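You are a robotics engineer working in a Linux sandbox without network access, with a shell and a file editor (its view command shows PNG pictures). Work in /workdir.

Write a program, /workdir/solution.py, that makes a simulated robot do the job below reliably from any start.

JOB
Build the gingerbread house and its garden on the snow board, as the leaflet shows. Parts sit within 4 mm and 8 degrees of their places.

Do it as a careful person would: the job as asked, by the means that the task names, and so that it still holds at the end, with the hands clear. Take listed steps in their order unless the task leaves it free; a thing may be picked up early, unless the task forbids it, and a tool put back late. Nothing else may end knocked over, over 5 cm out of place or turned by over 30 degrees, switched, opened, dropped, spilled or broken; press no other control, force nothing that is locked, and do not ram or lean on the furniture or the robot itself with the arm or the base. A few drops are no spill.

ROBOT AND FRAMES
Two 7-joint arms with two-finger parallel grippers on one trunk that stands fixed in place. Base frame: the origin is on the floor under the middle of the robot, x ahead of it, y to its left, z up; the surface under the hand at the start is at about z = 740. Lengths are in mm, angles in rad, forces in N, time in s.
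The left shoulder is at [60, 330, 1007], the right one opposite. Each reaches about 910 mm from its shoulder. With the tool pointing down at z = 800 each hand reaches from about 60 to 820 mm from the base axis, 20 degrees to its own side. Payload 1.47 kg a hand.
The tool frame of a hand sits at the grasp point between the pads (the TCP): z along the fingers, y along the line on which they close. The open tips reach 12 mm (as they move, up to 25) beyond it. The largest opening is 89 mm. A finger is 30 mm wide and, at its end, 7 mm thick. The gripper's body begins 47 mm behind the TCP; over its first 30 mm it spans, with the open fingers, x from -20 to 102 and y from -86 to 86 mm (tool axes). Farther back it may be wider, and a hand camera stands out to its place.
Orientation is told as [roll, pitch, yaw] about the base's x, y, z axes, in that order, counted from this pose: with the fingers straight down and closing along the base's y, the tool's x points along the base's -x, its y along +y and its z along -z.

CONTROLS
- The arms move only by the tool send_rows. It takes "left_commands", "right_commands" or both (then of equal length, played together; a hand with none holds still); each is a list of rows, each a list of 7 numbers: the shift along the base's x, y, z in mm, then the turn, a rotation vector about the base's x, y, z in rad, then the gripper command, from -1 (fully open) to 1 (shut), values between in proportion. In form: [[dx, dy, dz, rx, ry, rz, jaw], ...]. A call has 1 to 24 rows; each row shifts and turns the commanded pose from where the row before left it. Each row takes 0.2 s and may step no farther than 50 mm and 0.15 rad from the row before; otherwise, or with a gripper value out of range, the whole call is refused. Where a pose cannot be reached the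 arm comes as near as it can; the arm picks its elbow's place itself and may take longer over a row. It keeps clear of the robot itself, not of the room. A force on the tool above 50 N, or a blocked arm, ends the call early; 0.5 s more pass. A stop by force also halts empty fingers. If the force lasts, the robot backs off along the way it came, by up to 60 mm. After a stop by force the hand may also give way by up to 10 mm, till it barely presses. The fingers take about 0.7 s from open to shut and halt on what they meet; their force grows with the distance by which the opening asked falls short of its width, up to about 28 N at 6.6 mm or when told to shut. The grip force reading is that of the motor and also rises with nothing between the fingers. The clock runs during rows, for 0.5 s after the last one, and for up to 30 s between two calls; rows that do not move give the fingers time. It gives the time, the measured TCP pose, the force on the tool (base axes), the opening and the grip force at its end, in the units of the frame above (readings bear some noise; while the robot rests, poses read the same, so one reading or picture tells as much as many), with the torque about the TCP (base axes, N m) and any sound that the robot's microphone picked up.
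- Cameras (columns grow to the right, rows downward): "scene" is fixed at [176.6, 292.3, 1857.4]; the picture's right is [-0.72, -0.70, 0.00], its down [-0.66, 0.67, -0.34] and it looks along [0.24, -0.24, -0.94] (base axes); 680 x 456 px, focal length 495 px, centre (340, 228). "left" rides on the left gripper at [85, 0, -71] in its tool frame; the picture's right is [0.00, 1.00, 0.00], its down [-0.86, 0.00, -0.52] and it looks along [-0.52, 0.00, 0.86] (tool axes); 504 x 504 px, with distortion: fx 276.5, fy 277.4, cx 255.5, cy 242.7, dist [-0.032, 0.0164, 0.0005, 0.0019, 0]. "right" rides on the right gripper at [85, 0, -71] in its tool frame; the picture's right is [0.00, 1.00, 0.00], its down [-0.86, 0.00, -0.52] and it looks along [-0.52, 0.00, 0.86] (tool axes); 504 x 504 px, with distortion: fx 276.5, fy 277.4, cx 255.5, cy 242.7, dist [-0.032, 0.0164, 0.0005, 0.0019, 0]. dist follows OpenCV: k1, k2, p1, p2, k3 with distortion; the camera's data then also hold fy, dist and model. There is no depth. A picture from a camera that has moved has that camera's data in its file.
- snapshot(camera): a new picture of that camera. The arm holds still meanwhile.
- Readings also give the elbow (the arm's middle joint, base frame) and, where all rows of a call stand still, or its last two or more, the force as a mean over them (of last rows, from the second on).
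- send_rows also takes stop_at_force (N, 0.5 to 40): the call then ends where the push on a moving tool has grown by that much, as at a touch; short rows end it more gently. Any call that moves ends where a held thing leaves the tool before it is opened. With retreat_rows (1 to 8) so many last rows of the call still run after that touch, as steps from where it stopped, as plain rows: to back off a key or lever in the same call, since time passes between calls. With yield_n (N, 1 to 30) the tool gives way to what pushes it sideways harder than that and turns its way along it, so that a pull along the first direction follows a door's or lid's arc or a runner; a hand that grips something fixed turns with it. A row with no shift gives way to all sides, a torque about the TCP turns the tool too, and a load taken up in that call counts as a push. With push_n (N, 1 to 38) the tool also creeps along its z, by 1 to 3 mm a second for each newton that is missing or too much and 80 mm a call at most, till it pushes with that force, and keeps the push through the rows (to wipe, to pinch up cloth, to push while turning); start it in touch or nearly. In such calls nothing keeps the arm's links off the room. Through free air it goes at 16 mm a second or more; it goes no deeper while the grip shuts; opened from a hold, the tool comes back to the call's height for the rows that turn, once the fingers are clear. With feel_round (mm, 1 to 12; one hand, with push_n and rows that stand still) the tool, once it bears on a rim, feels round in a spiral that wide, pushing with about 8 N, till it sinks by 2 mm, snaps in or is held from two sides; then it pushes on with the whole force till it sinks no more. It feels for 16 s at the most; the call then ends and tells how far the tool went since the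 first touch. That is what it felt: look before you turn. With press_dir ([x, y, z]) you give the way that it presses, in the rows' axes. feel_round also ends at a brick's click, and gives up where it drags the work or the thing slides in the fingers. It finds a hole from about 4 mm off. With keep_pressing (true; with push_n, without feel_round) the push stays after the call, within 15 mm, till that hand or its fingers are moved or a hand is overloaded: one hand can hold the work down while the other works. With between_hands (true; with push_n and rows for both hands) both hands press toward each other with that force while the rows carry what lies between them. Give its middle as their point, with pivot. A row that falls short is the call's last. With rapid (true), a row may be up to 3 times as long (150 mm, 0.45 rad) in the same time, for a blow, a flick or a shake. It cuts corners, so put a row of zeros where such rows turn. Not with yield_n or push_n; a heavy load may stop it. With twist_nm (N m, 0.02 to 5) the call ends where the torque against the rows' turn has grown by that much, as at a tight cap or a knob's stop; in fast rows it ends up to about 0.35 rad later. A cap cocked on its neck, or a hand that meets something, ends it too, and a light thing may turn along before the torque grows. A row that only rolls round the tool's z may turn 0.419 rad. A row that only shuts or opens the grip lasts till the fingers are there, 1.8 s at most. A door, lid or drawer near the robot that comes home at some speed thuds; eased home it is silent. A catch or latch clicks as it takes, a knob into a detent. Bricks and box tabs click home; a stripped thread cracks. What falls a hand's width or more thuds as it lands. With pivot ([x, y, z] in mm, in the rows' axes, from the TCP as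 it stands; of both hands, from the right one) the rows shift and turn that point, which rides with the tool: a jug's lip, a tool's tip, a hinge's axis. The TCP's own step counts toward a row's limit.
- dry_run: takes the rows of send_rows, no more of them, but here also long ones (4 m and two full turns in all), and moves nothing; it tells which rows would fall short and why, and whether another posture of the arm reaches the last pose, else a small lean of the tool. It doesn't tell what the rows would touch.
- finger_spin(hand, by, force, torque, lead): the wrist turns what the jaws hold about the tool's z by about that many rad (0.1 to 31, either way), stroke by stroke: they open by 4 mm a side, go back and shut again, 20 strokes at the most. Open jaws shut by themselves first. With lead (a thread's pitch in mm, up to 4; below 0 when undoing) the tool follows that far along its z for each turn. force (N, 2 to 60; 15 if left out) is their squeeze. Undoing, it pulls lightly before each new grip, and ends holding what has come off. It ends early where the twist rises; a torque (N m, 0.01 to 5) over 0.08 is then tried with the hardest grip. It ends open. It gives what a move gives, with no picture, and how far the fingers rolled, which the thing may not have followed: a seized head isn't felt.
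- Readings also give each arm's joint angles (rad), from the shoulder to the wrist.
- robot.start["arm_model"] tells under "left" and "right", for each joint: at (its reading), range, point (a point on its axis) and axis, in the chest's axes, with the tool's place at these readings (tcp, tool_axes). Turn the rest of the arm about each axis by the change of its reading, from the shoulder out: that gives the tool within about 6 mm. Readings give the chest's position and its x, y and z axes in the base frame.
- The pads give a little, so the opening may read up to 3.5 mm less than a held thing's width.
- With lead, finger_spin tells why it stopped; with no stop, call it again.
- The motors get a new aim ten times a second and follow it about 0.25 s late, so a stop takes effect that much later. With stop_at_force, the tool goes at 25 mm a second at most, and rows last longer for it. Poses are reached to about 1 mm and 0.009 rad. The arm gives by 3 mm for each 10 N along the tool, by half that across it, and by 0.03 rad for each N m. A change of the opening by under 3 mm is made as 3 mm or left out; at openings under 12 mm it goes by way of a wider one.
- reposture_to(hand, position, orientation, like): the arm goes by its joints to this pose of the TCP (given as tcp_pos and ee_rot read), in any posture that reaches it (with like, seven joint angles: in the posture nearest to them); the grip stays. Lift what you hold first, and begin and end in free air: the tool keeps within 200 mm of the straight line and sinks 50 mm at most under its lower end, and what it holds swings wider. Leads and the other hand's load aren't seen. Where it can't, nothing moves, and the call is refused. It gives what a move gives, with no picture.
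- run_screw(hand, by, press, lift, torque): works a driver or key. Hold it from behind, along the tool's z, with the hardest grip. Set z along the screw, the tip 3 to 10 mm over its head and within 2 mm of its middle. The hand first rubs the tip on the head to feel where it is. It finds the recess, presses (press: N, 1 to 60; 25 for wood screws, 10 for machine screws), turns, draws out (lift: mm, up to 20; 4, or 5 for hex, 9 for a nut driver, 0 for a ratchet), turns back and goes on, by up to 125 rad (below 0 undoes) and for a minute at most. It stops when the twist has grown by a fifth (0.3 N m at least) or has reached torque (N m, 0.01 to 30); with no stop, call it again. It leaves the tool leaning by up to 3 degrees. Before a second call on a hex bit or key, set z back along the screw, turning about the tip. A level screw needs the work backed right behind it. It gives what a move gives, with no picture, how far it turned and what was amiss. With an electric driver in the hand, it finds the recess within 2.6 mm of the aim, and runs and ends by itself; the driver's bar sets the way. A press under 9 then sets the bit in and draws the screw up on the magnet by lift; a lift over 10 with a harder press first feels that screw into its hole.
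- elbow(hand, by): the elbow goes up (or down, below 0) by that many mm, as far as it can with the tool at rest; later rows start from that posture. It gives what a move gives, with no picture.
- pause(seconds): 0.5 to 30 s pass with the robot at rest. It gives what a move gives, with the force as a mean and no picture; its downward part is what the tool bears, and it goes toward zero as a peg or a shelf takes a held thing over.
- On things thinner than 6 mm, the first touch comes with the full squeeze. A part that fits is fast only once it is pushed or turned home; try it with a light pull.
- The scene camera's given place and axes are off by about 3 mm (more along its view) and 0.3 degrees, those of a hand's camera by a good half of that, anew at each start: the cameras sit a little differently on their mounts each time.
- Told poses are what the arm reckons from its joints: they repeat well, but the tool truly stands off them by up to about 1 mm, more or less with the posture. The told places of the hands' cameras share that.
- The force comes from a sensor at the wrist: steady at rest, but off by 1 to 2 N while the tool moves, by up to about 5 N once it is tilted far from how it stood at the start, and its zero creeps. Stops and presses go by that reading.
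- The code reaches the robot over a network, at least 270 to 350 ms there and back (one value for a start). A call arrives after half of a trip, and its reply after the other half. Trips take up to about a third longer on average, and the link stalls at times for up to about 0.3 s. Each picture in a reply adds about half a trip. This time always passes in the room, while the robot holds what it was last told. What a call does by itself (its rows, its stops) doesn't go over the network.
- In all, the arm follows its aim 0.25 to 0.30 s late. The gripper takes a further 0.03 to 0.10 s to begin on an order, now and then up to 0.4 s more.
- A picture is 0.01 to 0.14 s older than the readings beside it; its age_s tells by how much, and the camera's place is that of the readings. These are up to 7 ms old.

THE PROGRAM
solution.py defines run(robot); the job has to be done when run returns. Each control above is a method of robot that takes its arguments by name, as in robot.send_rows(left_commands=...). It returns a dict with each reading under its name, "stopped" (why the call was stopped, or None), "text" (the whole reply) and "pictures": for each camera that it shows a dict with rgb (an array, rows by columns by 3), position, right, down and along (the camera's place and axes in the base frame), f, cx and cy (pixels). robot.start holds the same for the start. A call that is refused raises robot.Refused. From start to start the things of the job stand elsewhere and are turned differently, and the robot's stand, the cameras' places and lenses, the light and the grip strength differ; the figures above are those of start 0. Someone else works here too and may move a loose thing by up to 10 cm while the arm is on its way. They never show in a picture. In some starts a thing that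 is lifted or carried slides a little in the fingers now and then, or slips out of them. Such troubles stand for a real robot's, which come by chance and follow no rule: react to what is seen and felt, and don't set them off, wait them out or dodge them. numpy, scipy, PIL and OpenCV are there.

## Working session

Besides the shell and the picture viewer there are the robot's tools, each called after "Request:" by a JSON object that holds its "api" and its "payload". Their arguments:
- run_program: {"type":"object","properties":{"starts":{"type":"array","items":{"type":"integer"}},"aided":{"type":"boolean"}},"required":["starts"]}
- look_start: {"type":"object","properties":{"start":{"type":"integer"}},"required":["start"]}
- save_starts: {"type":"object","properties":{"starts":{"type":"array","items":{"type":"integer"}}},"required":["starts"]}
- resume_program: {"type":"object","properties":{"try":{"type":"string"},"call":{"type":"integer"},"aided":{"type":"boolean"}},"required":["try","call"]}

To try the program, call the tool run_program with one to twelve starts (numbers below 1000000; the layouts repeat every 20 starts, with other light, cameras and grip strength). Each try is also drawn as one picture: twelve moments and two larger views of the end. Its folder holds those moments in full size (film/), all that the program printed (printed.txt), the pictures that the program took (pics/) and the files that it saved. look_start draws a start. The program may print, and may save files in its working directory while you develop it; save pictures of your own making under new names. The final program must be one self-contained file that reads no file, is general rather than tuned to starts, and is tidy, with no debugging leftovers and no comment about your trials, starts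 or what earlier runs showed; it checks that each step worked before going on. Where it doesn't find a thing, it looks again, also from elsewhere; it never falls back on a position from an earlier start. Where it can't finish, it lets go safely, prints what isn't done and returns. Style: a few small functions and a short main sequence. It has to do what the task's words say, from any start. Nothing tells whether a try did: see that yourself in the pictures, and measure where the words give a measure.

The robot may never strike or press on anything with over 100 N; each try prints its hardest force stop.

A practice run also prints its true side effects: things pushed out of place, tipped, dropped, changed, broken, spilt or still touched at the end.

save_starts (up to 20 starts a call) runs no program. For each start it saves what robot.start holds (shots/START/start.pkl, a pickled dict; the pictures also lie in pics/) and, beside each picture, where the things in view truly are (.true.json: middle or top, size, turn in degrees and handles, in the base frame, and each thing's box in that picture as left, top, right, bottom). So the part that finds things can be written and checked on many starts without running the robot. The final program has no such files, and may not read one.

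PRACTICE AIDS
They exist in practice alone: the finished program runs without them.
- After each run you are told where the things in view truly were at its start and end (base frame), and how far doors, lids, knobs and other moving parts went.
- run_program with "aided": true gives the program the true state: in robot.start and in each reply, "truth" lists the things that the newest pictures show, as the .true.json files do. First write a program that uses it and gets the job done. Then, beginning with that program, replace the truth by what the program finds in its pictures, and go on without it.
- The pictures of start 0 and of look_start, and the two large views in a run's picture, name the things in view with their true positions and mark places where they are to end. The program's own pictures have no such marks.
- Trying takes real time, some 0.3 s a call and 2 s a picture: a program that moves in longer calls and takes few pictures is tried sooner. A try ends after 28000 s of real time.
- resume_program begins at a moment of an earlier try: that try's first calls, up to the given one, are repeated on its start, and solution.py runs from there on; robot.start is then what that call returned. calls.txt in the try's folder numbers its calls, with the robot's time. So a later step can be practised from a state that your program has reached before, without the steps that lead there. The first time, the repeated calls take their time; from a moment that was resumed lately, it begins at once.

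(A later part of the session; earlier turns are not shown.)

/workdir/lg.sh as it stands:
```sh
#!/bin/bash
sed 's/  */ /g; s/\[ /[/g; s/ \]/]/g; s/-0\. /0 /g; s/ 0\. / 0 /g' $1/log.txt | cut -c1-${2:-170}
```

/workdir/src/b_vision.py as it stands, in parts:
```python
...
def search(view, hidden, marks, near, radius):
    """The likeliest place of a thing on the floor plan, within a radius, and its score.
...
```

Request:
{"api": "run_program", "payload": {"starts": [100,101,106,117,108,111], "aided": true}}

```text
start 100: the program ran to its end; ended at 1613 s after 769 calls; force stops 0; side effects: none; picture: runs/020_start100/film.png
truly, at the start (base frame, mm): snow board middle [415.0, 99.0, 750.0], turned -92.0 degrees; gable wall middle [566.0, 405.0, 814.0], turned -92.0 degrees; gable wall middle [604.0, 403.0, 814.0], turned -92.0 degrees; chocolate door panel middle [465.0, -135.0, 777.0], turned -90.0 degrees; lower tree piece middle [424.0, -240.0, 774.0], turned -90.0 degrees; lower tree piece middle [464.0, -240.0, 774.0], turned -90.0 degrees; biscuit fence middle [505.0, -135.0, 769.0], turned -90.0 degrees; biscuit fence middle [545.0, -136.0, 769.0], turned -90.0 degrees; side wall middle [490.0, 407.0, 777.0], turned -92.0 degrees; roof panel middle [347.0, 465.0, 751.0], turned -115.0 degrees; upper tree piece middle [504.0, -240.0, 781.0], turned -90.0 degrees; side wall middle [528.0, 406.0, 777.0], turned -92.0 degrees; roof panel middle [317.0, -147.0, 751.0], turned -86.0 degrees; upper tree piece middle [544.0, -241.0, 781.0], turned -90.0 degrees; red lollipop middle [578.0, -44.0, 748.0], turned -138.0 degrees; yellow lollipop middle [260.0, 78.0, 748.0], turned -23.0 degrees
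truly, at the end (base frame, mm): snow board middle [415.0, 99.0, 750.0], turned -92.0 degrees; gable wall middle [621.0, 368.0, 763.0], turned -104.0 degrees; gable wall middle [482.0, 96.0, 816.0], turned 88.0 degrees; chocolate door panel middle [382.0, 99.0, 778.0], turned -92.0 degrees; lower tree piece middle [398.0, 213.0, 775.0], turned -92.0 degrees; lower tree piece middle [392.0, -13.0, 775.0], turned 88.0 degrees; biscuit fence middle [338.0, 187.0, 770.0], turned 88.0 degrees; biscuit fence middle [332.0, 16.0, 770.0], turned 88.0 degrees; side wall middle [440.0, 137.0, 790.0], turned -178.0 degrees; roof panel middle [441.0, 145.0, 843.0], turned 173.0 degrees; upper tree piece middle [398.0, 214.0, 795.0], turned 178.0 degrees; side wall middle [438.0, 59.0, 791.0], turned 173.0 degrees; roof panel middle [439.0, 50.0, 843.0], turned 2.0 degrees; upper tree piece middle [391.0, -13.0, 795.0], turned 179.0 degrees; red lollipop middle [337.0, 129.0, 775.0], turned 92.0 degrees; yellow lollipop middle [336.0, 75.0, 775.0], turned 46.0 degrees
 gable is not built in: it is not to be seen
The roof panel is not built in: the fingers missed it

start 101: the program ran to its end; ended at 2185 s after 1111 calls; force stops 0; side effects: none; picture: runs/020_start101/film.png
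truly, at the start (base frame, mm): snow board middle [426.0, -66.0, 750.0], turned -84.0 degrees; gable wall middle [579.0, 218.0, 814.0], turned -82.0 degrees; gable wall middle [617.0, 223.0, 814.0], turned -82.0 degrees; chocolate door panel middle [520.0, -290.0, 777.0], turned -90.0 degrees; lower tree piece middle [480.0, -395.0, 774.0], turned -90.0 degrees; lower tree piece middle [520.0, -395.0, 774.0], turned -90.0 degrees; biscuit fence middle [560.0, -290.0, 769.0], turned -90.0 degrees; biscuit fence middle [600.0, -290.0, 769.0], turned -90.0 degrees; side wall middle [504.0, 207.0, 777.0], turned -82.0 degrees; roof panel middle [371.0, 254.0, 751.0], turned 174.0 degrees; upper tree piece middle [560.0, -395.0, 781.0], turned -90.0 degrees; side wall middle [541.0, 212.0, 777.0], turned -82.0 degrees; roof panel middle [374.0, -452.0, 751.0], turned 106.0 degrees; upper tree piece middle [600.0, -395.0, 781.0], turned -90.0 degrees; red lollipop middle [694.0, -195.0, 748.0], turned -12.0 degrees; yellow lollipop middle [692.0, -373.0, 748.0], turned 13.0 degrees
truly, at the end (base frame, mm): snow board middle [426.0, -67.0, 750.0], turned -84.0 degrees; gable wall middle [551.0, 210.0, 802.0], turned -82.0 degrees; gable wall middle [493.0, -60.0, 816.0], turned -84.0 degrees; chocolate door panel middle [393.0, -71.0, 778.0], turned 96.0 degrees; lower tree piece middle [394.0, 44.0, 775.0], turned 96.0 degrees; lower tree piece middle [418.0, -181.0, 775.0], turned -84.0 degrees; biscuit fence middle [338.0, 9.0, 770.0], turned 96.0 degrees; biscuit fence middle [356.0, -160.0, 770.0], turned 96.0 degrees; side wall middle [446.0, -24.0, 791.0], turned -171.0 degrees; roof panel middle [444.0, 3.0, 811.0], turned -162.0 degrees; upper tree piece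 middle [394.0, 44.0, 795.0], turned 6.0 degrees; side wall middle [537.0, 212.0, 777.0], turned -82.0 degrees; roof panel middle [451.0, -98.0, 840.0], turned -10.0 degrees; upper tree piece middle [418.0, -180.0, 795.0], turned 6.0 degrees; red lollipop middle [346.0, -48.0, 775.0], turned -148.0 degrees; yellow lollipop middle [353.0, -102.0, 776.0], turned 54.0 degrees
 the commanded pose is now the measured one
The yellow lollipop is not built in: it does not go in

start 106: the program ran to its end; ended at 2601 s after 1359 calls; force stops 0; side effects: none; picture: runs/020_start106/film.png
truly, at the start (base frame, mm): snow board middle [510.0, -64.0, 750.0], turned 82.0 degrees; gable wall middle [628.0, 214.0, 814.0], turned -85.0 degrees; gable wall middle [666.0, 217.0, 814.0], turned -85.0 degrees; chocolate door panel middle [564.0, -327.0, 777.0], turned -80.0 degrees; lower tree piece middle [544.0, -437.0, 774.0], turned -80.0 degrees; lower tree piece middle [583.0, -430.0, 774.0], turned -80.0 degrees; biscuit fence middle [604.0, -320.0, 769.0], turned -80.0 degrees; biscuit fence middle [643.0, -312.0, 769.0], turned -80.0 degrees; side wall middle [552.0, 208.0, 777.0], turned -85.0 degrees; roof panel middle [430.0, 187.0, 751.0], turned -166.0 degrees; upper tree piece middle [622.0, -423.0, 781.0], turned -80.0 degrees; side wall middle [590.0, 211.0, 777.0], turned -85.0 degrees; roof panel middle [406.0, -315.0, 751.0], turned -90.0 degrees; upper tree piece middle [662.0, -416.0, 781.0], turned -80.0 degrees; red lollipop middle [399.0, -455.0, 748.0], turned 44.0 degrees; yellow lollipop middle [646.0, -491.0, 755.0], turned -5.0 degrees
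truly, at the end (base frame, mm): snow board middle [510.0, -65.0, 750.0], turned 82.0 degrees; gable wall middle [528.0, -63.0, 821.0], turned -98.0 degrees; gable wall middle [438.0, -56.0, 816.0], turned -98.0 degrees; chocolate door panel middle [564.0, -327.0, 777.0], turned -80.0 degrees; lower tree piece middle [514.0, -180.0, 775.0], turned -98.0 degrees; lower tree piece middle [544.0, 45.0, 775.0], turned 82.0 degrees; biscuit fence middle [578.0, -160.0, 770.0], turned -97.0 degrees; biscuit fence middle [601.0, 9.0, 770.0], turned -98.0 degrees; side wall middle [477.0, -103.0, 796.0], turned -5.0 degrees; roof panel middle [370.0, 241.0, 751.0], turned -90.0 degrees; upper tree piece middle [513.0, -180.0, 795.0], turned -8.0 degrees; side wall middle [490.0, -18.0, 791.0], turned -6.0 degrees; roof panel middle [411.0, -315.0, 751.0], turned -89.0 degrees; upper tree piece middle [544.0, 46.0, 795.0], turned -7.0 degrees; red lollipop middle [582.0, -103.0, 776.0], turned -64.0 degrees; yellow lollipop middle [602.0, -61.0, 766.0], turned -134.0 degrees
he roof panel is not built in: it does not go in
The roof panel is not built in: it does not go in

start 117: the program ran to its end; ended at 1817 s after 887 calls; force stops 0; side effects: none; picture: runs/020_start117/film.png
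truly, at the start (base frame, mm): snow board middle [464.0, 63.0, 750.0], turned 95.0 degrees; gable wall middle [708.0, 307.0, 814.0], turned -98.0 degrees; gable wall middle [746.0, 302.0, 814.0], turned -98.0 degrees; chocolate door panel middle [585.0, -181.0, 777.0], turned -80.0 degrees; lower tree piece middle [564.0, -291.0, 774.0], turned -80.0 degrees; lower tree piece middle [603.0, -284.0, 774.0], turned -80.0 degrees; biscuit fence middle [624.0, -174.0, 769.0], turned -80.0 degrees; biscuit fence middle [664.0, -167.0, 769.0], turned -80.0 degrees; side wall middle [633.0, 317.0, 777.0], turned -98.0 degrees; roof panel middle [496.0, 419.0, 751.0], turned 58.0 degrees; upper tree piece middle [643.0, -277.0, 781.0], turned -80.0 degrees; side wall middle [671.0, 312.0, 777.0], turned -98.0 degrees; roof panel middle [418.0, -262.0, 751.0], turned -179.0 degrees; upper tree piece middle [682.0, -270.0, 781.0], turned -80.0 degrees; red lollipop middle [748.0, -271.0, 748.0], turned 173.0 degrees; yellow lollipop middle [346.0, -160.0, 748.0], turned 144.0 degrees
truly, at the end (base frame, mm): snow board middle [465.0, 64.0, 750.0], turned 95.0 degrees; gable wall middle [485.0, 66.0, 815.0], turned -85.0 degrees; gable wall middle [395.0, 58.0, 815.0], turned -85.0 degrees; chocolate door panel middle [497.0, 67.0, 778.0], turned 95.0 degrees; lower tree piece middle [494.0, -47.0, 775.0], turned -85.0 degrees; lower tree piece middle [474.0, 178.0, 775.0], turned 95.0 degrees; biscuit fence middle [551.0, -15.0, 770.0], turned -85.0 degrees; biscuit fence middle [537.0, 156.0, 770.0], turned 95.0 degrees; side wall middle [444.0, 20.0, 790.0], turned -175.0 degrees; roof panel middle [435.0, 105.0, 856.0], turned -175.0 degrees; upper tree piece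 middle [494.0, -47.0, 795.0], turned 5.0 degrees; side wall middle [436.0, 105.0, 790.0], turned -175.0 degrees; roof panel middle [445.0, 19.0, 856.0], turned 5.0 degrees; upper tree piece middle [473.0, 179.0, 795.0], turned 5.0 degrees; red lollipop middle [748.0, -271.0, 748.0], turned 173.0 degrees; yellow lollipop middle [478.0, 309.0, 748.0], turned 131.0 degrees
 left arm fell short by 56 mm and 0 degrees
The yellow lollipop is not built in: it does not go in

start 108: the program ran to its end; ended at 2129 s after 977 calls; force stops 0; side effects: none; picture: runs/020_start108/film.png
truly, at the start (base frame, mm): snow board middle [449.0, 100.0, 750.0], turned 98.0 degrees; gable wall middle [562.0, 395.0, 814.0], turned -111.0 degrees; gable wall middle [598.0, 381.0, 814.0], turned -111.0 degrees; chocolate door panel middle [560.0, -162.0, 777.0], turned -82.0 degrees; lower tree piece middle [536.0, -271.0, 774.0], turned -82.0 degrees; lower tree piece middle [575.0, -266.0, 774.0], turned -82.0 degrees; biscuit fence middle [600.0, -156.0, 769.0], turned -82.0 degrees; biscuit fence middle [639.0, -150.0, 769.0], turned -82.0 degrees; side wall middle [491.0, 422.0, 777.0], turned -111.0 degrees; roof panel middle [347.0, 479.0, 751.0], turned 120.0 degrees; upper tree piece middle [615.0, -260.0, 781.0], turned -82.0 degrees; side wall middle [527.0, 408.0, 777.0], turned -111.0 degrees; roof panel middle [407.0, -177.0, 751.0], turned -98.0 degrees; upper tree piece middle [655.0, -254.0, 781.0], turned -82.0 degrees; red lollipop middle [357.0, -312.0, 748.0], turned 12.0 degrees; yellow lollipop middle [279.0, -153.0, 748.0], turned 9.0 degrees
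truly, at the end (base frame, mm): snow board middle [449.0, 100.0, 750.0], turned 98.0 degrees; gable wall middle [469.0, 103.0, 815.0], turned 98.0 degrees; gable wall middle [380.0, 91.0, 815.0], turned 98.0 degrees; chocolate door panel middle [482.0, 105.0, 778.0], turned 98.0 degrees; lower tree piece middle [483.0, -9.0, 775.0], turned -82.0 degrees; lower tree piece middle [454.0, 215.0, 775.0], turned -82.0 degrees; biscuit fence middle [540.0, 26.0, 770.0], turned -82.0 degrees; biscuit fence middle [517.0, 196.0, 770.0], turned 98.0 degrees; side wall middle [431.0, 54.0, 790.0], turned -173.0 degrees; roof panel middle [418.0, 141.0, 856.0], turned -172.0 degrees; upper tree piece middle [482.0, -9.0, 795.0], turned 7.0 degrees; side wall middle [419.0, 140.0, 790.0], turned -172.0 degrees; roof panel middle [431.0, 54.0, 856.0], turned 8.0 degrees; upper tree piece middle [454.0, 216.0, 795.0], turned 8.0 degrees; red lollipop middle [650.0, 59.0, 748.0], turned -3.0 degrees; yellow lollipop middle [523.0, 137.0, 776.0], turned -139.0 degrees
ed lollipop is not built in: it does not go in
The red lollipop is not built in: it does not go in

start 111: the program ran to its end; ended at 2789 s after 1379 calls; force stops 0; side effects: none; picture: runs/020_start111/film.png
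truly, at the start (base frame, mm): snow board middle [377.0, 68.0, 750.0], turned 179.0 degrees; gable wall middle [615.0, 310.0, 814.0], turned -102.0 degrees; gable wall middle [653.0, 302.0, 814.0], turned -102.0 degrees; chocolate door panel middle [456.0, -204.0, 777.0], turned -90.0 degrees; lower tree piece middle [416.0, -309.0, 774.0], turned -90.0 degrees; lower tree piece middle [456.0, -309.0, 774.0], turned -90.0 degrees; biscuit fence middle [496.0, -204.0, 769.0], turned -90.0 degrees; biscuit fence middle [536.0, -205.0, 769.0], turned -90.0 degrees; side wall middle [541.0, 326.0, 777.0], turned -102.0 degrees; roof panel middle [406.0, 300.0, 751.0], turned 77.0 degrees; upper tree piece middle [496.0, -309.0, 781.0], turned -90.0 degrees; side wall middle [578.0, 318.0, 777.0], turned -102.0 degrees; roof panel middle [322.0, -140.0, 751.0], turned -89.0 degrees; upper tree piece middle [536.0, -310.0, 781.0], turned -90.0 degrees; red lollipop middle [512.0, -89.0, 748.0], turned -41.0 degrees; yellow lollipop middle [630.0, -232.0, 748.0], turned -33.0 degrees
truly, at the end (base frame, mm): snow board middle [379.0, 67.0, 750.0], turned 179.0 degrees; gable wall middle [379.0, 87.0, 815.0], turned 179.0 degrees; gable wall middle [378.0, -3.0, 815.0], turned 179.0 degrees; chocolate door panel middle [379.0, 100.0, 778.0], turned 179.0 degrees; lower tree piece middle [492.0, 86.0, 775.0], turned 179.0 degrees; lower tree piece middle [265.0, 90.0, 775.0], turned -1.0 degrees; biscuit fence middle [466.0, 145.0, 770.0], turned 179.0 degrees; biscuit fence middle [295.0, 149.0, 770.0], turned -1.0 degrees; side wall middle [421.0, 42.0, 790.0], turned 89.0 degrees; roof panel middle [330.0, 438.0, 751.0], turned -79.0 degrees; upper tree piece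 middle [491.0, 87.0, 795.0], turned -91.0 degrees; side wall middle [336.0, 43.0, 790.0], turned 89.0 degrees; roof panel middle [422.0, 40.0, 856.0], turned 89.0 degrees; upper tree piece middle [265.0, 90.0, 795.0], turned -91.0 degrees; red lollipop middle [412.0, 298.0, 748.0], turned -6.0 degrees; yellow lollipop middle [353.0, 146.0, 775.0], turned 62.0 degrees
ed lollipop is not built in: it does not go in
The red lollipop is not built in: it does not go in
```

```bash
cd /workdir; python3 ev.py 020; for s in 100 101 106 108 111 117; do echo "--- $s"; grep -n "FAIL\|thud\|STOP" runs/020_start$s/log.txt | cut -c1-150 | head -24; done
```

```text
020_start100 BAD 1612.5 s fails 6 thuds 1 | gable w+0 [1, -3, 1] tilt 3; gable w+0 [1, 87, 1] tilt 3; side wa+43 [-4, -1, 1] tilt 1; side wa-43 [4, -1, 0] tilt 0; roof pa+44 [4, 1, -14] tilt 3; roof pa-44 [-3, -1, -14] tilt 1
020_start101 BAD 2183.9 s fails 18 thuds 1 | gable w+0 [0, 87, 1] tilt 3; side wa+43 [-84, -1, 1] tilt 1; roof pa+44 [-11, -3, -16] tilt 7; roof pa-44 [-24, 0, -46] tilt 27
020_start106 BAD 2600.9 s fails 17 thuds 1 | gable w+0 [4, 2, 6] tilt 7; side wa-43 [1, 2, 6] tilt 6; chocola+0 [-252, -57, -1] tilt 0; roof pa+44 [240, 156, -106] tilt -45; roof pa-44 [-217, 38, -106] tilt -45; red lol-27 [-1, 1, 0] tilt 7; yellow +27 [-10, -13, -10] tilt 73
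020_start108 BAD 2128.7 s fails 6 thuds 0 | red lol-27 [-42, -115, -28] tilt 78
020_start111 BAD 2788.3 s fails 12 thuds 0 | roof pa+44 [-87, 1, 0] tilt 0; red lol-27 [-2, -154, -28] tilt 78
020_start117 BAD 1816.0 s fails 13 thuds 0 | red lol-27 [-331, -175, -28] tilt 78; yellow +27 [216, 44, -28] tilt 78
--- 100
41:[ 132.2 c63 p7]    STOP send_rows stopped in row 9 (left hand): the held thing left the tool; the commanded pose is now the measured one
42:[ 132.2 c63 p7]    TEXT ['heard: thud']
43:[ 132.2 c63 p7]    FAIL transfer stopped in row 9 (left hand): the held thing left the tool; the commanded pose is now the measured one 0.1 1.6
44:[ 132.2 c63 p7]    FAIL stopped in row 9 (left hand): the held thing left the tool; the commanded pose is now the measured one true: [ -60.3    2.2
52:[ 217.3 c107 p13]    FAIL it is not to be seen true: [ 484.    73.  -163.2] yaw 88 tilt 0/90
60:[ 294.4 c149 p19]    FAIL it is not to be seen true: [ 484.    73.  -163.2] yaw 88 tilt 0/90
126:[ 581.5 c289 p36]    FAIL transfer the fingers missed it 0.1 15.2
127:[ 581.5 c289 p36]    FAIL the fingers missed it true: [-0.5  1.6 -0.4] yaw -0 tilt 0/0
--- 101
43:[ 121.9 c64 p7]    STOP send_rows stopped in row 7 (left hand): the held thing left the tool; the commanded pose is now the measured one
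44:[ 121.9 c64 p7]    TEXT ['heard: thud']
45:[ 121.9 c64 p7]    FAIL transfer stopped in row 7 (left hand): the held thing left the tool; the commanded pose is now the measured one 21.3 0.0
67:[ 216.0 c112 p16]    FAIL it does not go in true: [-168.9   -6.  -329.5] yaw 86 tilt 42/0
75:[ 322.7 c162 p22]    FAIL it is not to be seen true: [496.   73.   -8.2] yaw -84 tilt 0/90
83:[ 390.2 c204 p28]    FAIL it is not to be seen true: [496.   73.   -8.2] yaw -84 tilt 0/90
88:[ 404.3 c211 p29]    FAIL transfer the fingers met something on the way down 0.0 28.4
89:[ 404.3 c211 p29]    FAIL the fingers met something on the way down true: [ 1.  -4.3 -0.2] yaw -0 tilt 6/0
94:[ 425.4 c221 p30]    FAIL transfer the fingers met something on the way down 0.0 28.4
95:[ 425.4 c221 p30]    FAIL the fingers met something on the way down true: [ 2.1 -0.7 -0.1] yaw -0 tilt 6/0
101:[ 446.4 c231 p31]    FAIL transfer the fingers met something on the way down 0.0 28.4
102:[ 446.4 c231 p31]    FAIL the fingers met something on the way down true: [ 5.  -4.  -0.4] yaw -0 tilt 6/0
107:[ 462.4 c240 p32]    FAIL transfer the fingers met something on the way down 0.6 28.4
108:[ 462.4 c240 p32]    FAIL the fingers met something on the way down true: [ 1.2 -1.7 -0.2] yaw -0 tilt 0/0
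293:[1028.7 c538 p53]    FAIL transfer it does not go in 4.7 17.2
294:[1048.8 c547 p53]    FAIL it does not go in true: [322.8 119.8 120.1] yaw -84 tilt 46/0
431:[1603.8 c834 p86]    STOP send_rows stopped in row 4 (right hand): the held thing left the tool; the commanded pose is now the measured one
432:[1603.8 c834 p86]    FAIL transfer stopped in row 4 (right hand): the held thing left the tool; the commanded pose is now the measured one 0.1 18.
433:[1603.8 c834 p86]    FAIL stopped in row 4 (right hand): the held thing left the tool; the commanded pose is now the measured one true: [150.8  -0
533:[2052.2 c1052 p105]    FAIL transfer it does not go in 6.8 21.1
534:[2079.3 c1062 p105]    FAIL it does not go in true: [ 14.3 222.4 264.8] yaw 10 tilt 9/78
--- 106
42:[ 144.8 c74 p9]    STOP send_rows stopped in row 16 (left hand): the held thing left the tool; the commanded pose is now the measured one
43:[ 144.8 c74 p9]    FAIL transfer stopped in row 16 (left hand): the held thing left the tool; the commanded pose is now the measured one 0.1 1.9
44:[ 144.8 c74 p9]    FAIL stopped in row 16 (left hand): the held thing left the tool; the commanded pose is now the measured one true: [ -4.8 -90.2 
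52:[ 224.6 c119 p15]    FAIL it is not to be seen true: [440.   73.  -13.2] yaw 82 tilt 0/90
60:[ 296.3 c161 p21]    FAIL it is not to be seen true: [440.   73.  -13.2] yaw 82 tilt 0/90
96:[ 427.6 c230 p29]    FAIL no grip reaches both its place and its goal true: [-3.8 -2.2  0.6] yaw 0 tilt 0/0
98:[ 433.5 c232 p29]    FAIL no grip reaches both its place and its goal true: [-3.8 -2.2  0.6] yaw 0 tilt 0/0
100:[ 439.0 c234 p29]    FAIL no grip reaches both its place and its goal true: [-3.8 -2.2  0.6] yaw 0 tilt 0/0
106:[ 474.5 c253 p30]    STOP send_rows stopped in row 5 (right hand): the held thing left the tool; the commanded pose is now the measured one
107:[ 474.5 c253 p30]    TEXT ['heard: thud']
108:[ 474.5 c253 p30]    FAIL transfer stopped in row 5 (right hand): the held thing left the tool; the commanded pose is now the measured one 0.1 15.
109:[ 474.5 c253 p30]    FAIL stopped in row 5 (right hand): the held thing left the tool; the commanded pose is now the measured one true: [  -2.6   
119:[ 564.1 c298 p36]    FAIL it is not to be seen true: [430. 187.   0.] yaw 14 tilt 0/0
127:[ 640.0 c340 p42]    FAIL it is not to be seen true: [430. 187.   0.] yaw 14 tilt 0/0
288:[1040.3 c554 p51]    FAIL transfer it does not go in 4.5 17.1
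289:[1060.7 c563 p51]    FAIL it does not go in true: [241.7 124.3 122.8] yaw 82 tilt 45/0
446:[1466.2 c777 p60]    FAIL transfer it does not go in 4.6 17.1
447:[1490.2 c786 p60]    FAIL it does not go in true: [243.9 123.2 117.4] yaw 82 tilt 45/0
603:[1884.2 c998 p69]    FAIL transfer it does not go in 4.9 17.1
604:[1903.7 c1007 p69]    FAIL it does not go in true: [244.4 124.  116.6] yaw 83 tilt 44/0
--- 108
325:[1368.3 c642 p67]    FAIL transfer it does not go in 7.3 21.5
326:[1393.5 c651 p67]    FAIL it does not go in true: [ -44.3 -109.5  -21.5] yaw -79 tilt 4/78
400:[1692.9 c787 p76]    FAIL transfer it does not go in 9.8 21.1
401:[1718.1 c796 p76]    FAIL it does not go in true: [ -44.8 -110.4  -20.9] yaw -79 tilt 3/78
474:[2016.5 c930 p85]    FAIL transfer it does not go in 8.1 21.5
475:[2041.3 c939 p85]    FAIL it does not go in true: [ -43.8 -109.5  -19.5] yaw -80 tilt 4/78
--- 111
137:[ 505.1 c250 p27]    FAIL transfer the fingers missed it 0.0 14.8
138:[ 505.1 c250 p27]    FAIL the fingers missed it true: [-2.8 -0.9 -0.2] yaw 0 tilt 0/0
279:[ 875.0 c452 p37]    FAIL transfer it does not go in 6.5 17.1
280:[ 885.6 c456 p37]    STOP send_rows stopped in row 8 (left hand): the held thing left the tool; the commanded pose is now the measured one
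281:[ 885.6 c456 p37]    FAIL stopped in row 8 (left hand): the held thing left the tool; the commanded pose is now the measured one true: [397.2  -6.
407:[1264.2 c654 p48]    FAIL transfer it does not go in 4.7 17.1
408:[1292.9 c664 p48]    FAIL it does not go in true: [397.8 -12.3 125.5] yaw 6 tilt 45/0
590:[2042.5 c1030 p85]    FAIL transfer it does not go in 6.2 21.5
591:[2064.4 c1039 p85]    FAIL it does not go in true: [-10.6  -1.7 143.8] yaw 2 tilt 5/78
665:[2349.2 c1175 p94]    FAIL transfer it does not go in 6.9 21.5
666:[2370.6 c1184 p94]    FAIL it does not go in true: [ -7.6  -2.4 144.7] yaw 1 tilt 8/78
740:[2656.5 c1320 p103]    FAIL transfer it does not go in 9.3 21.2
741:[2677.9 c1329 p103]    FAIL it does not go in true: [ -7.2  -3.7 143.8] yaw 2 tilt 8/78
--- 117
42:[ 120.4 c59 p7]    FAIL transfer the fingers met something on the way down 0.5 28.2
43:[ 120.4 c59 p7]    FAIL the fingers met something on the way down true: [ 2.6 -6.2  1.3] yaw 0 tilt 6/0
118:[ 438.7 c218 p24]    FAIL transfer the fingers missed it 0.0 14.7
119:[ 438.7 c218 p24]    FAIL the fingers missed it true: [ 1.1  2.3 -0.2] yaw -0 tilt 0/0
275:[1050.0 c531 p61]    FAIL the left arm fell short by 9 mm and 0 degrees true: [ 0.8 -1.8  5.8] yaw 88 tilt 78/78
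280:[1054.5 c533 p61]    FAIL the left arm fell short by 11 mm and 0 degrees true: [ 0.8 -1.8  5.8] yaw 88 tilt 78/78
285:[1059.1 c535 p61]    FAIL the left arm fell short by 6 mm and 0 degrees true: [ 0.8 -1.8  5.8] yaw 88 tilt 78/78
359:[1348.2 c670 p70]    FAIL transfer it does not go in 7.1 21.8
360:[1369.0 c679 p70]    FAIL it does not go in true: [ 12.7  60.9 238.9] yaw 67 tilt 2/78
385:[1470.1 c727 p73]    FAIL transfer the left arm fell short by 56 mm and 0 degrees 7.3 21.8
387:[1491.9 c737 p73]    FAIL the left arm fell short by 56 mm and 0 degrees true: [ -79.8  -59.8 -188.4] yaw -52 tilt 1/78
461:[1785.1 c873 p82]    FAIL transfer it does not go in 7.4 21.1
462:[1806.6 c882 p82]    FAIL it does not go in true: [ -55.6 -192.9  -87. ] yaw 7 tilt 3/78
```

```bash
cd /workdir; for s in 100 101 106; do echo "--- $s"; ./lg.sh runs/020_start$s 190 | sed -n '17,46p'; done
```

```text
--- 100
[22.0 c14 p2] find yellow lollipop [253.8 64.1 751. 0 78. -17.8] score 0.77 share 0.98
[22.0 c14 p2] find yellow lollipop [253.3 62.6 750.9 0 78. -109.5] score 0.93 share 0.95
[22.0 c14 p2] == gable
[22.0 c14 p2] plan gable: left cost 0.17 grip 0 goal [0. 68. -12. 0 0. 180.]
[45.6 c21 p3] fit wall rack d [-1.5 -1. -0.5 -0.1 0 -1.] share 0.73 n 709 
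[45.6 c21 p3] fit gable d [0.4 -0.1 0.1 -0.2 0.2 -0.2] share 0.61 n 280 true: [-0.2 1.8 0.6] yaw -0 tilt 0/0
[55.2 c26 p3] grip 0.8 width 6.4 force 26.6
[67.9 c32 p4] fit snow board d [-1.4 0.7 1.1 0.2 0.1 0.] share 0.96 n 1047 
[67.9 c32 p4] hand gable pinch 26.3 width 6.4 true: [-2.1 0.5 -1.8] yaw -0 tilt 4/3
[80.1 c36 p4] touch (0, -8) at [0 -7.7 2.3] F [-0.2 -0.1 0.9]
[81.6 c37 p4] touch (0, -8) at [0 -7.7 2.3] F [-0.2 -0.2 0.6]
[82.9 c39 p5] fit snow board d [-0.2 -0.1 0 0 0.1 -0.] share 0.95 n 906 
[82.9 c39 p5] gauge [0.1 -7.6 2.4] true: [-2.1 0.3 -1.7] yaw -0 tilt 3/3
[89.8 c41 p5] touch [0. 0.] at [-0.1 0.2 -4.7] F [-0.3 -0.2 -0.1]
[92.9 c42 p5] slide [3.3 -0.2 -4.6] F [-0.4 0.2 -0.5]
[95.2 c43 p5] upright [-0.3 0.2 6.9 0.2 0.3 0.4] F [0. 1.2 -0.2]
[97.4 c44 p5] push [-0.4 0 -0.7 0.2 0.4 0.3] F [-0.7 1. 1.8]
[103.5 c49 p6] fit snow board d [0.1 0.1 0 0. 0 -0.] share 0.95 n 1037 
[103.5 c49 p6] fit gable d [-0.8 0.4 0.8 0.2 0 0.2] share 0.96 n 281 true: [-1.7 0.1 0.3] yaw -0 tilt 0/0
[103.5 c49 p6] == gable
[103.5 c49 p6] plan gable: left cost 0.11 grip 0 goal [0. -22. -12. 0 0. 180.]
[117.5 c55 p7] fit wall rack d [-0.2 -1.3 -0.6 -0.2 0 -0.4] share 0.81 n 617 
[117.5 c55 p7] fit gable d [0.3 -0.3 0 -0.2 0.1 -0.2] share 0.72 n 283 true: [-0.8 1.8 1.2] yaw 0 tilt 0/0
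[127.0 c60 p7] grip 0.8 width 6.0 force 25.3
[132.2 c63 p7] STOP send_rows stopped in row 9 (left hand): the held thing left the tool; the commanded pose is now the measured one
[132.2 c63 p7] TEXT ['heard: thud']
[132.2 c63 p7] FAIL transfer stopped in row 9 (left hand): the held thing left the tool; the commanded pose is now the measured one 0.1 1.6
[132.2 c63 p7] FAIL stopped in row 9 (left hand): the held thing left the tool; the commanded pose is now the measured one true: [-60.3 2.2 -168.8] yaw 27 tilt 0/2
[132.2 c63 p7] == gable
[165.7 c79 p9] find gable [629.4 170.6 743. 90. 0 -92.6] score 0.27 share 0.16
--- 101
[32.1 c16 p2] find yellow lollipop [697.5 -390.9 751. 0 78. -66.9] score 0.84 share 0.81
[32.1 c16 p2] find yellow lollipop [315.8 59.7 751. 0 78. -148.4] score 0.55 share 0.34
[32.1 c16 p2] == gable
[32.1 c16 p2] plan gable: left cost 0.22 grip 3 goal [0. 68. -12. 0 0. 0.]
[48.2 c21 p3] fit wall rack d [-1.3 3.3 0.3 0.1 0 0.1] share 0.82 n 765 
[48.2 c21 p3] fit gable d [-0.2 0.3 0.1 0.2 -0.1 0.] share 0.84 n 299 true: [1.7 -0.5 0.2] yaw -0 tilt 0/0
[57.3 c26 p3] grip 0.8 width 6.9 force 11.9
[60.0 c28 p3] grip 1.5 width 6.0 force 26.8
[67.8 c33 p4] fit snow board d [-1.7 1.6 0 0.2 0 0.] share 1.00 n 1021 
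[67.8 c33 p4] hand gable pinch 27.5 width 6.4 true: [2.5 -0.3 -6.6] yaw -0 tilt 3/3
[75.8 c36 p4] touch (0, -8) at [0.5 -7.8 7.5] F [0.1 0 0.4]
[77.4 c37 p4] touch (0, -8) at [0.3 -7.4 7.4] F [-0.1 0.1 0.5]
[78.7 c39 p5] fit snow board d [-0.3 -0.5 0.1 0 0 0.] share 1.00 n 928 
[78.7 c39 p5] gauge [0.7 -6.9 7.4] true: [2.5 0.3 -7.] yaw -0 tilt 3/3
[85.5 c41 p5] touch [0. 0.] at [-0.7 -0.4 -4.8] F [-0.2 -0.4 -0.5]
[88.3 c42 p5] slide [3. 0.6 -5.2] F [-0.3 0.7 -0.5]
[90.6 c43 p5] upright [0.2 0 7.2 -0.3 0 0.3] F [-0.2 0.1 -1.]
[92.5 c44 p5] push [0 0.2 0 -0.2 0 0.3] F [-0.1 0.4 0.6]
[98.3 c49 p6] fit snow board d [0.2 0.6 -0.1 0.1 0 0.] share 1.00 n 1031 
[98.3 c49 p6] fit gable d [0.6 0.4 1.7 0 0.4 -0.1] share 0.92 n 300 true: [1.1 -0.7 1.] yaw -0 tilt 0/0
[98.3 c49 p6] == gable
[98.3 c49 p6] plan gable: left cost 0.18 grip 3 goal [0. -22. -12. 0 0. 0.]
[106.2 c54 p7] fit wall rack d [-0.1 -0.3 0 -0.1 0.1 -0.] share 0.83 n 634 
[106.2 c54 p7] fit gable d [0.4 0.5 0 0.3 0.1 0.4] share 0.75 n 286 true: [1.1 -0.5 0.3] yaw -0 tilt 0/0
[115.2 c59 p7] grip 0.8 width 6.9 force 11.8
[117.5 c61 p7] grip 1.5 width 5.6 force 27.2
[121.9 c64 p7] STOP send_rows stopped in row 7 (left hand): the held thing left the tool; the commanded pose is now the measured one
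[121.9 c64 p7] TEXT ['heard: thud']
[121.9 c64 p7] FAIL transfer stopped in row 7 (left hand): the held thing left the tool; the commanded pose is now the measured one 21.3 0.0
[127.6 c69 p8] fit wall rack d [-0.4 -0.5 0.1 0 0.1 0.2] share 0.48 n 349 
--- 106
[31.4 c16 p2] find yellow lollipop [419.5 93.1 751.1 0 78. -167.2] score 0.48 share 0.38
[31.4 c16 p2] find yellow lollipop [768.6 2.7 750.9 0 78. 179.7] score 0.38 share 0.76
[59.1 c30 p4] find yellow lollipop [643.5 -509.7 750.9 0 78. -112.3] score 0.70 share 0.79
[59.1 c30 p4] find yellow lollipop [428.4 93. 751. 0 78. 168.9] score 0.40 share 0.80
[59.1 c30 p4] == gable
[59.1 c30 p4] plan gable: left cost 0.23 grip 3 goal [0. 68. -12. 0 0. 180.]
[68.7 c35 p5] fit wall rack d [-3.6 1.4 -0.6 0 0. 0.] share 0.81 n 755 
[68.7 c35 p5] fit gable d [-0.3 0 0.1 -0.1 -0.2 0.1] share 0.73 n 354 true: [1.3 0 1.1] yaw 0 tilt 0/0
[77.8 c40 p5] grip 0.8 width 5.9 force 26.1
[85.7 c45 p6] fit snow board d [1.7 -1.7 -0.5 -0.1 -0.2 0.1] share 0.97 n 1044 
[85.7 c45 p6] hand gable pinch 26.4 width 5.9 true: [2.6 0.3 1.] yaw -0 tilt 3/3
[99.1 c49 p6] touch (0, -8) at [0.2 -8.1 -1.6] F [-0.1 -0.2 0.6]
[100.4 c51 p7] fit snow board d [-0.4 1.2 1.2 0.3 0.1 -0.1] share 0.95 n 905 
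[100.4 c51 p7] gauge [0.3 -9.2 -3.1] true: [2.4 0.4 1.6] yaw -0 tilt 2/3
[107.5 c53 p7] touch [0. 0.] at [0.8 0.2 -3.8] F [-0.1 0 -0.7]
[111.1 c54 p7] slide [6.3 -0.1 -4.1] F [-0.2 -1.3 -0.6]
[113.2 c55 p7] upright [-3. 0.5 7.3 0.4 0.5 0.1] F [-0.5 -1. -0.8]
[115.2 c56 p7] push [-3.1 0.8 0.7 0.4 0.4 -0.] F [-0.4 0.6 0.9]
[121.1 c61 p8] fit snow board d [0.4 -1.1 -0.8 -0.2 -0.1 0.1] share 0.94 n 1007 
[121.1 c61 p8] fit gable d [1.1 -0.5 0.5 0.2 0.8 0.5] share 0.83 n 365 true: [-0.2 -1. 0.3] yaw -0 tilt 0/0
[121.1 c61 p8] == gable
[121.1 c61 p8] plan gable: left cost 0.12 grip 3 goal [0. -22. -12. 0 0. 180.]
[129.0 c66 p9] fit wall rack d [0 0.3 -0.2 0 0.1 -0.2] share 0.88 n 657 
[129.0 c66 p9] fit gable d [0.2 -0.4 0 -0.2 0 0.1] share 0.80 n 285 true: [1.1 -0.4 1.4] yaw 1 tilt 0/0
[138.0 c71 p9] grip 0.8 width 5.9 force 26.2
[144.8 c74 p9] STOP send_rows stopped in row 16 (left hand): the held thing left the tool; the commanded pose is now the measured one
[144.8 c74 p9] FAIL transfer stopped in row 16 (left hand): the held thing left the tool; the commanded pose is now the measured one 0.1 1.9
[144.8 c74 p9] FAIL stopped in row 16 (left hand): the held thing left the tool; the commanded pose is now the measured one true: [-4.8 -90.2 -85.4] yaw -0 tilt 0/3
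[149.9 c76 p9] == gable
[177.0 c91 p11] find gable [624.9 -42.8 743.1 90. 0 82.5] score 0.51 share 0.35
```

```bash
cd /workdir; for d in runs/01[3-9]* runs/020*; do [ -f $d/log.txt ] && awk -v d=$d '/== /{part=$0; sub(/.*== /,"",part); n++} /STOP.*left the tool/{ if ($0 !~ /row 1 /) print d, "pick#" n, part, substr($0,1,75)} /thud/{print d,"   thud",part}' $d/log.txt; done; sed -n 55,68p runs/020_start100/calls.txt | cut -c1-400
```

```text
runs/015_start100 pick#2 back gable [ 256.5 c185 p40]    STOP send_rows stopped in row 4 (left hand): the held 
runs/015_start100    thud roof panel
runs/015_start100    thud candy stick
runs/015_start101 pick#9 roof panel [1239.4 c827 p156]    STOP send_rows stopped in row 11 (right hand): the he
runs/015_start101    thud roof panel
runs/015_start109 pick#17 upper tree [ 693.6 c454 p78]    STOP send_rows stopped in row 24 (right hand): the hel
runs/015_start109    thud upper tree
runs/015_start111    thud roof panel
runs/015_start111    thud candy stick
runs/015_start111 pick#22 yellow lollipop [1800.9 c1189 p226]    STOP send_rows stopped in row 6 (right hand): the he
runs/015_start111    thud yellow lollipop
runs/017_start106    thud door
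runs/017_start106    thud fence
runs/017_start117    thud door
runs/020_start100 pick#2 gable [ 132.2 c63 p7]    STOP send_rows stopped in row 9 (left hand): the held th
runs/020_start100    thud gable
runs/020_start101 pick#2 gable [ 121.9 c64 p7]    STOP send_rows stopped in row 7 (left hand): the held th
runs/020_start101    thud gable
runs/020_start101 pick#21 red lollipop [1603.8 c834 p86]    STOP send_rows stopped in row 4 (right hand): the held
runs/020_start106 pick#2 gable [ 144.8 c74 p9]    STOP send_rows stopped in row 16 (left hand): the held t
runs/020_start106 pick#10 roof panel [ 474.5 c253 p30]    STOP send_rows stopped in row 5 (right hand): the held
runs/020_start106    thud roof panel
runs/020_start111 pick#8 roof panel [ 885.6 c456 p37]    STOP send_rows stopped in row 8 (left hand): the held 
55 117.9 s snapshot
56 120.1 s send_rows
57 122.8 s send_rows
58 124.4 s send_rows
59 125.7 s send_rows
60 127.0 s send_rows
61 129.2 s send_rows
62 129.6 s dry_run
63 132.2 s send_rows
64 132.6 s dry_run
65 136.2 s send_rows
66 137.4 s send_rows
67 137.8 s dry_run
68 142.0 s send_rows
```

View /workdir/runs/020_start100/film.png

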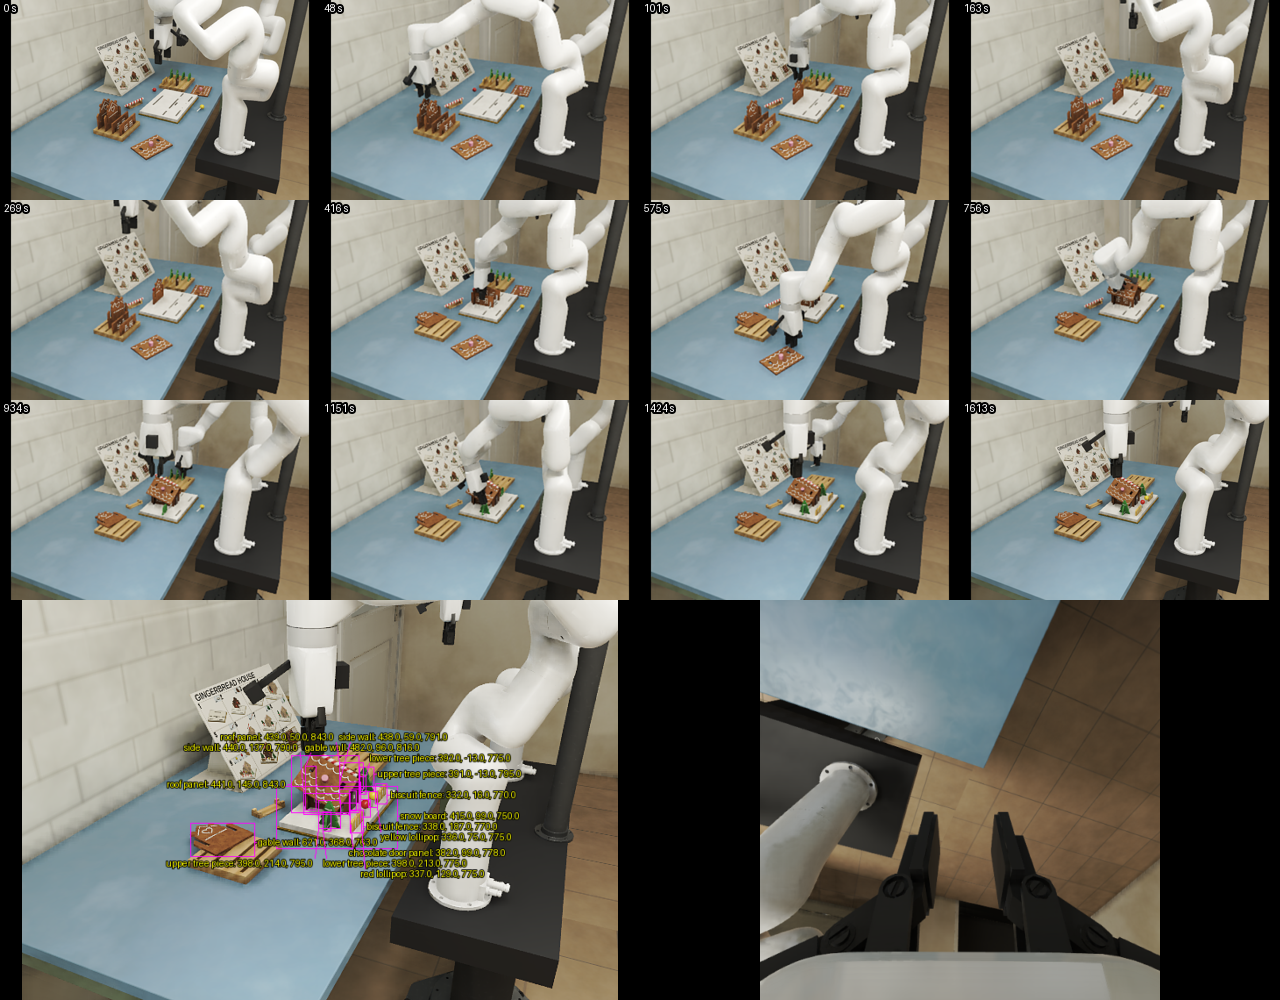

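```bash
cd /workdir; grep -n "face_grips(" old/src_018/d_things.py | cut -c1-200; grep -n -A14 "def pick" old/src_018/e_job.py;  for r in 017 018 020; do for s in 100 101 106 117 108 111; do [ -f runs/${r}_start$s/log.txt ] && echo -n "$r $s: " && python3 - runs/${r}_start$s/log.txt <<'E'
import re,sys
out=[];part=None;seen=False
for l in open(sys.argv[1]):
    if '== ' in l: part=l.split('== ')[1].strip()[:5]; seen=False
    m=re.search(r' hand .*true: \[\s*(\S+)\s+(\S+)\s+(\S+?)\s*\]',l)
    if m and not seen: out.append(f"{part} {float(m[3]):.0f}"); seen=True
    if 'left the tool' in l and 'STOP' in l: out.append(part+' DROP')
print(', '.join(out))
E
done; done
```

```text
82:def face_grips(height):
120:        racked("back gable", GABLE, wall_rack, 0, 57, face_grips(104), at(0, 68, -12)),
121:        racked("front gable", GABLE, wall_rack, 0, 19, face_grips(104), at(0, -22, -12)),
122:        racked("right wall", WALL, wall_rack, 0, -19, face_grips(38), at(43, 23, 0, yaw=90), 73),
123:        racked("left wall", WALL, wall_rack, 0, -57, face_grips(38), at(-43, 23, 0, yaw=90), 73),
128:        *(racked("lower tree", LOWER_TREE, garden_rack, 50, y, face_grips(33), at(x, -22, -12))
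130:        *(racked("upper tree", UPPER_TREE, garden_rack, 50, y, face_grips(46), at(x, -22, 1, yaw=90), 42)
206:    def pick(self, arm, part, grip):
207-        tool = part.pose @ grip.tool
208-        arm.move(lifted(tool, 45))
209-        if arm.feel(tool, force=3):
210-            raise Failure("the fingers met something on the way down")
211-        arm.move(tool)
212-        if not arm.grip(grip.width, grip.force):
213-            raise Failure("the fingers missed it")
214-        if part.solids[0] is ROOF:
215-            self.free_spots.append(part.middle[:2])
216-        part.base, part.local, part.grip = arm, inv(grip.tool), grip
217-        arm.move(lifted(arm.pose, 16), step=4)
218-
219-    def press(self, arm, part, pose, **options):
220-        """Moves a held part toward a pose, till it bears with a force that its grip can take."""
017 100: back  1, front 2, right -0, left  0, door -1, roof  DROP, roof  -2, roof  DROP, roof  -1, lower 0, lower -1, upper 1, upper 1, fence 0, fence -6, fence -8, red l -2, yello -0
017 101: back  1, front 1, right -1, left  1, door -0, roof  DROP, roof  1, roof  0, lower 0, lower 1, lower -1, upper 0, upper 1, fence 1, fence -0, red l 1, yello -3
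017 106: back  -3, front 3, right 1, left  2, roof  0, roof  0, lower 1, lower -6, lower -7, upper 0, upper -8, fence 1
017 117: back  -0, front 1, right 0, left  1
018 100: back  2, front -4, right 0, left  0, door -0, roof  DROP, roof  -0, roof  DROP, roof  0, lower -0, lower -1, upper -0, upper 0, fence -5, fence -7, red l -1, red l -1, yello -1, yello -2
018 101: back  -1, front 2, right 0, left  0, door 1, roof  -1, roof  -8, roof  0, lower -1, lower -0, upper -0, upper -1, fence -1, fence -1, red l -1, yello -3
018 106: back  2, front 2, right 1, left  -2, door -1, roof  0, roof  -0, lower 0, lower -9, upper -12, upper 1, fence -3, fence 1, red l -0, yello 2
018 117: back  0, left  -0, door 1, roof  1, roof  DROP, roof  2, lower -1, lower 1, upper 0, upper -0, fence 0, fence -0, red l 0, red l 0, yello -1, yello -0
020 100: gable -2, gable DROP, side  1, side  -0, door -1, roof  -4, roof  0, lower -1, lower -1, upper -4, upper 0, fence -0, fence -4, red l -0, yello -1
020 101: gable -7, gable DROP, gable -86, side  -7, door -0, roof  -2, roof  0, roof  -5, lower -1, lower 0, upper -1, upper -0, fence 0, fence -6, red l DROP, red l -1, yello -0, yello -2
020 106: gable 1, gable DROP, side  1, side  -0, roof  DROP, roof  1, roof  0, roof  -1, lower 1, lower 0, upper 1, upper -4, fence -0, fence 0, red l 1, yello 2
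020 117: gable 1, gable 1, side  1, side  1, door 0, roof  1, roof  0, lower 1, lower -0, upper 0, upper 2, fence 0, fence -1, yello -1, yello 2, yello 1
020 108: gable 2, gable 1, side  -0, side  -1, door -0, roof  -0, roof  1, candy 0, lower 1, lower 1, upper 1, upper 0, fence -0, fence -0, red l -0, red l -0, red l 0, yello -0
020 111: gable -1, gable 1, side  1, side  -1, door 0, roof  -0, roof  1, roof  DROP, roof  1, lower -0, lower -0, upper 1, upper -4, fence -5, fence 1, red l 3, red l 3, red l 2, yello 1
```

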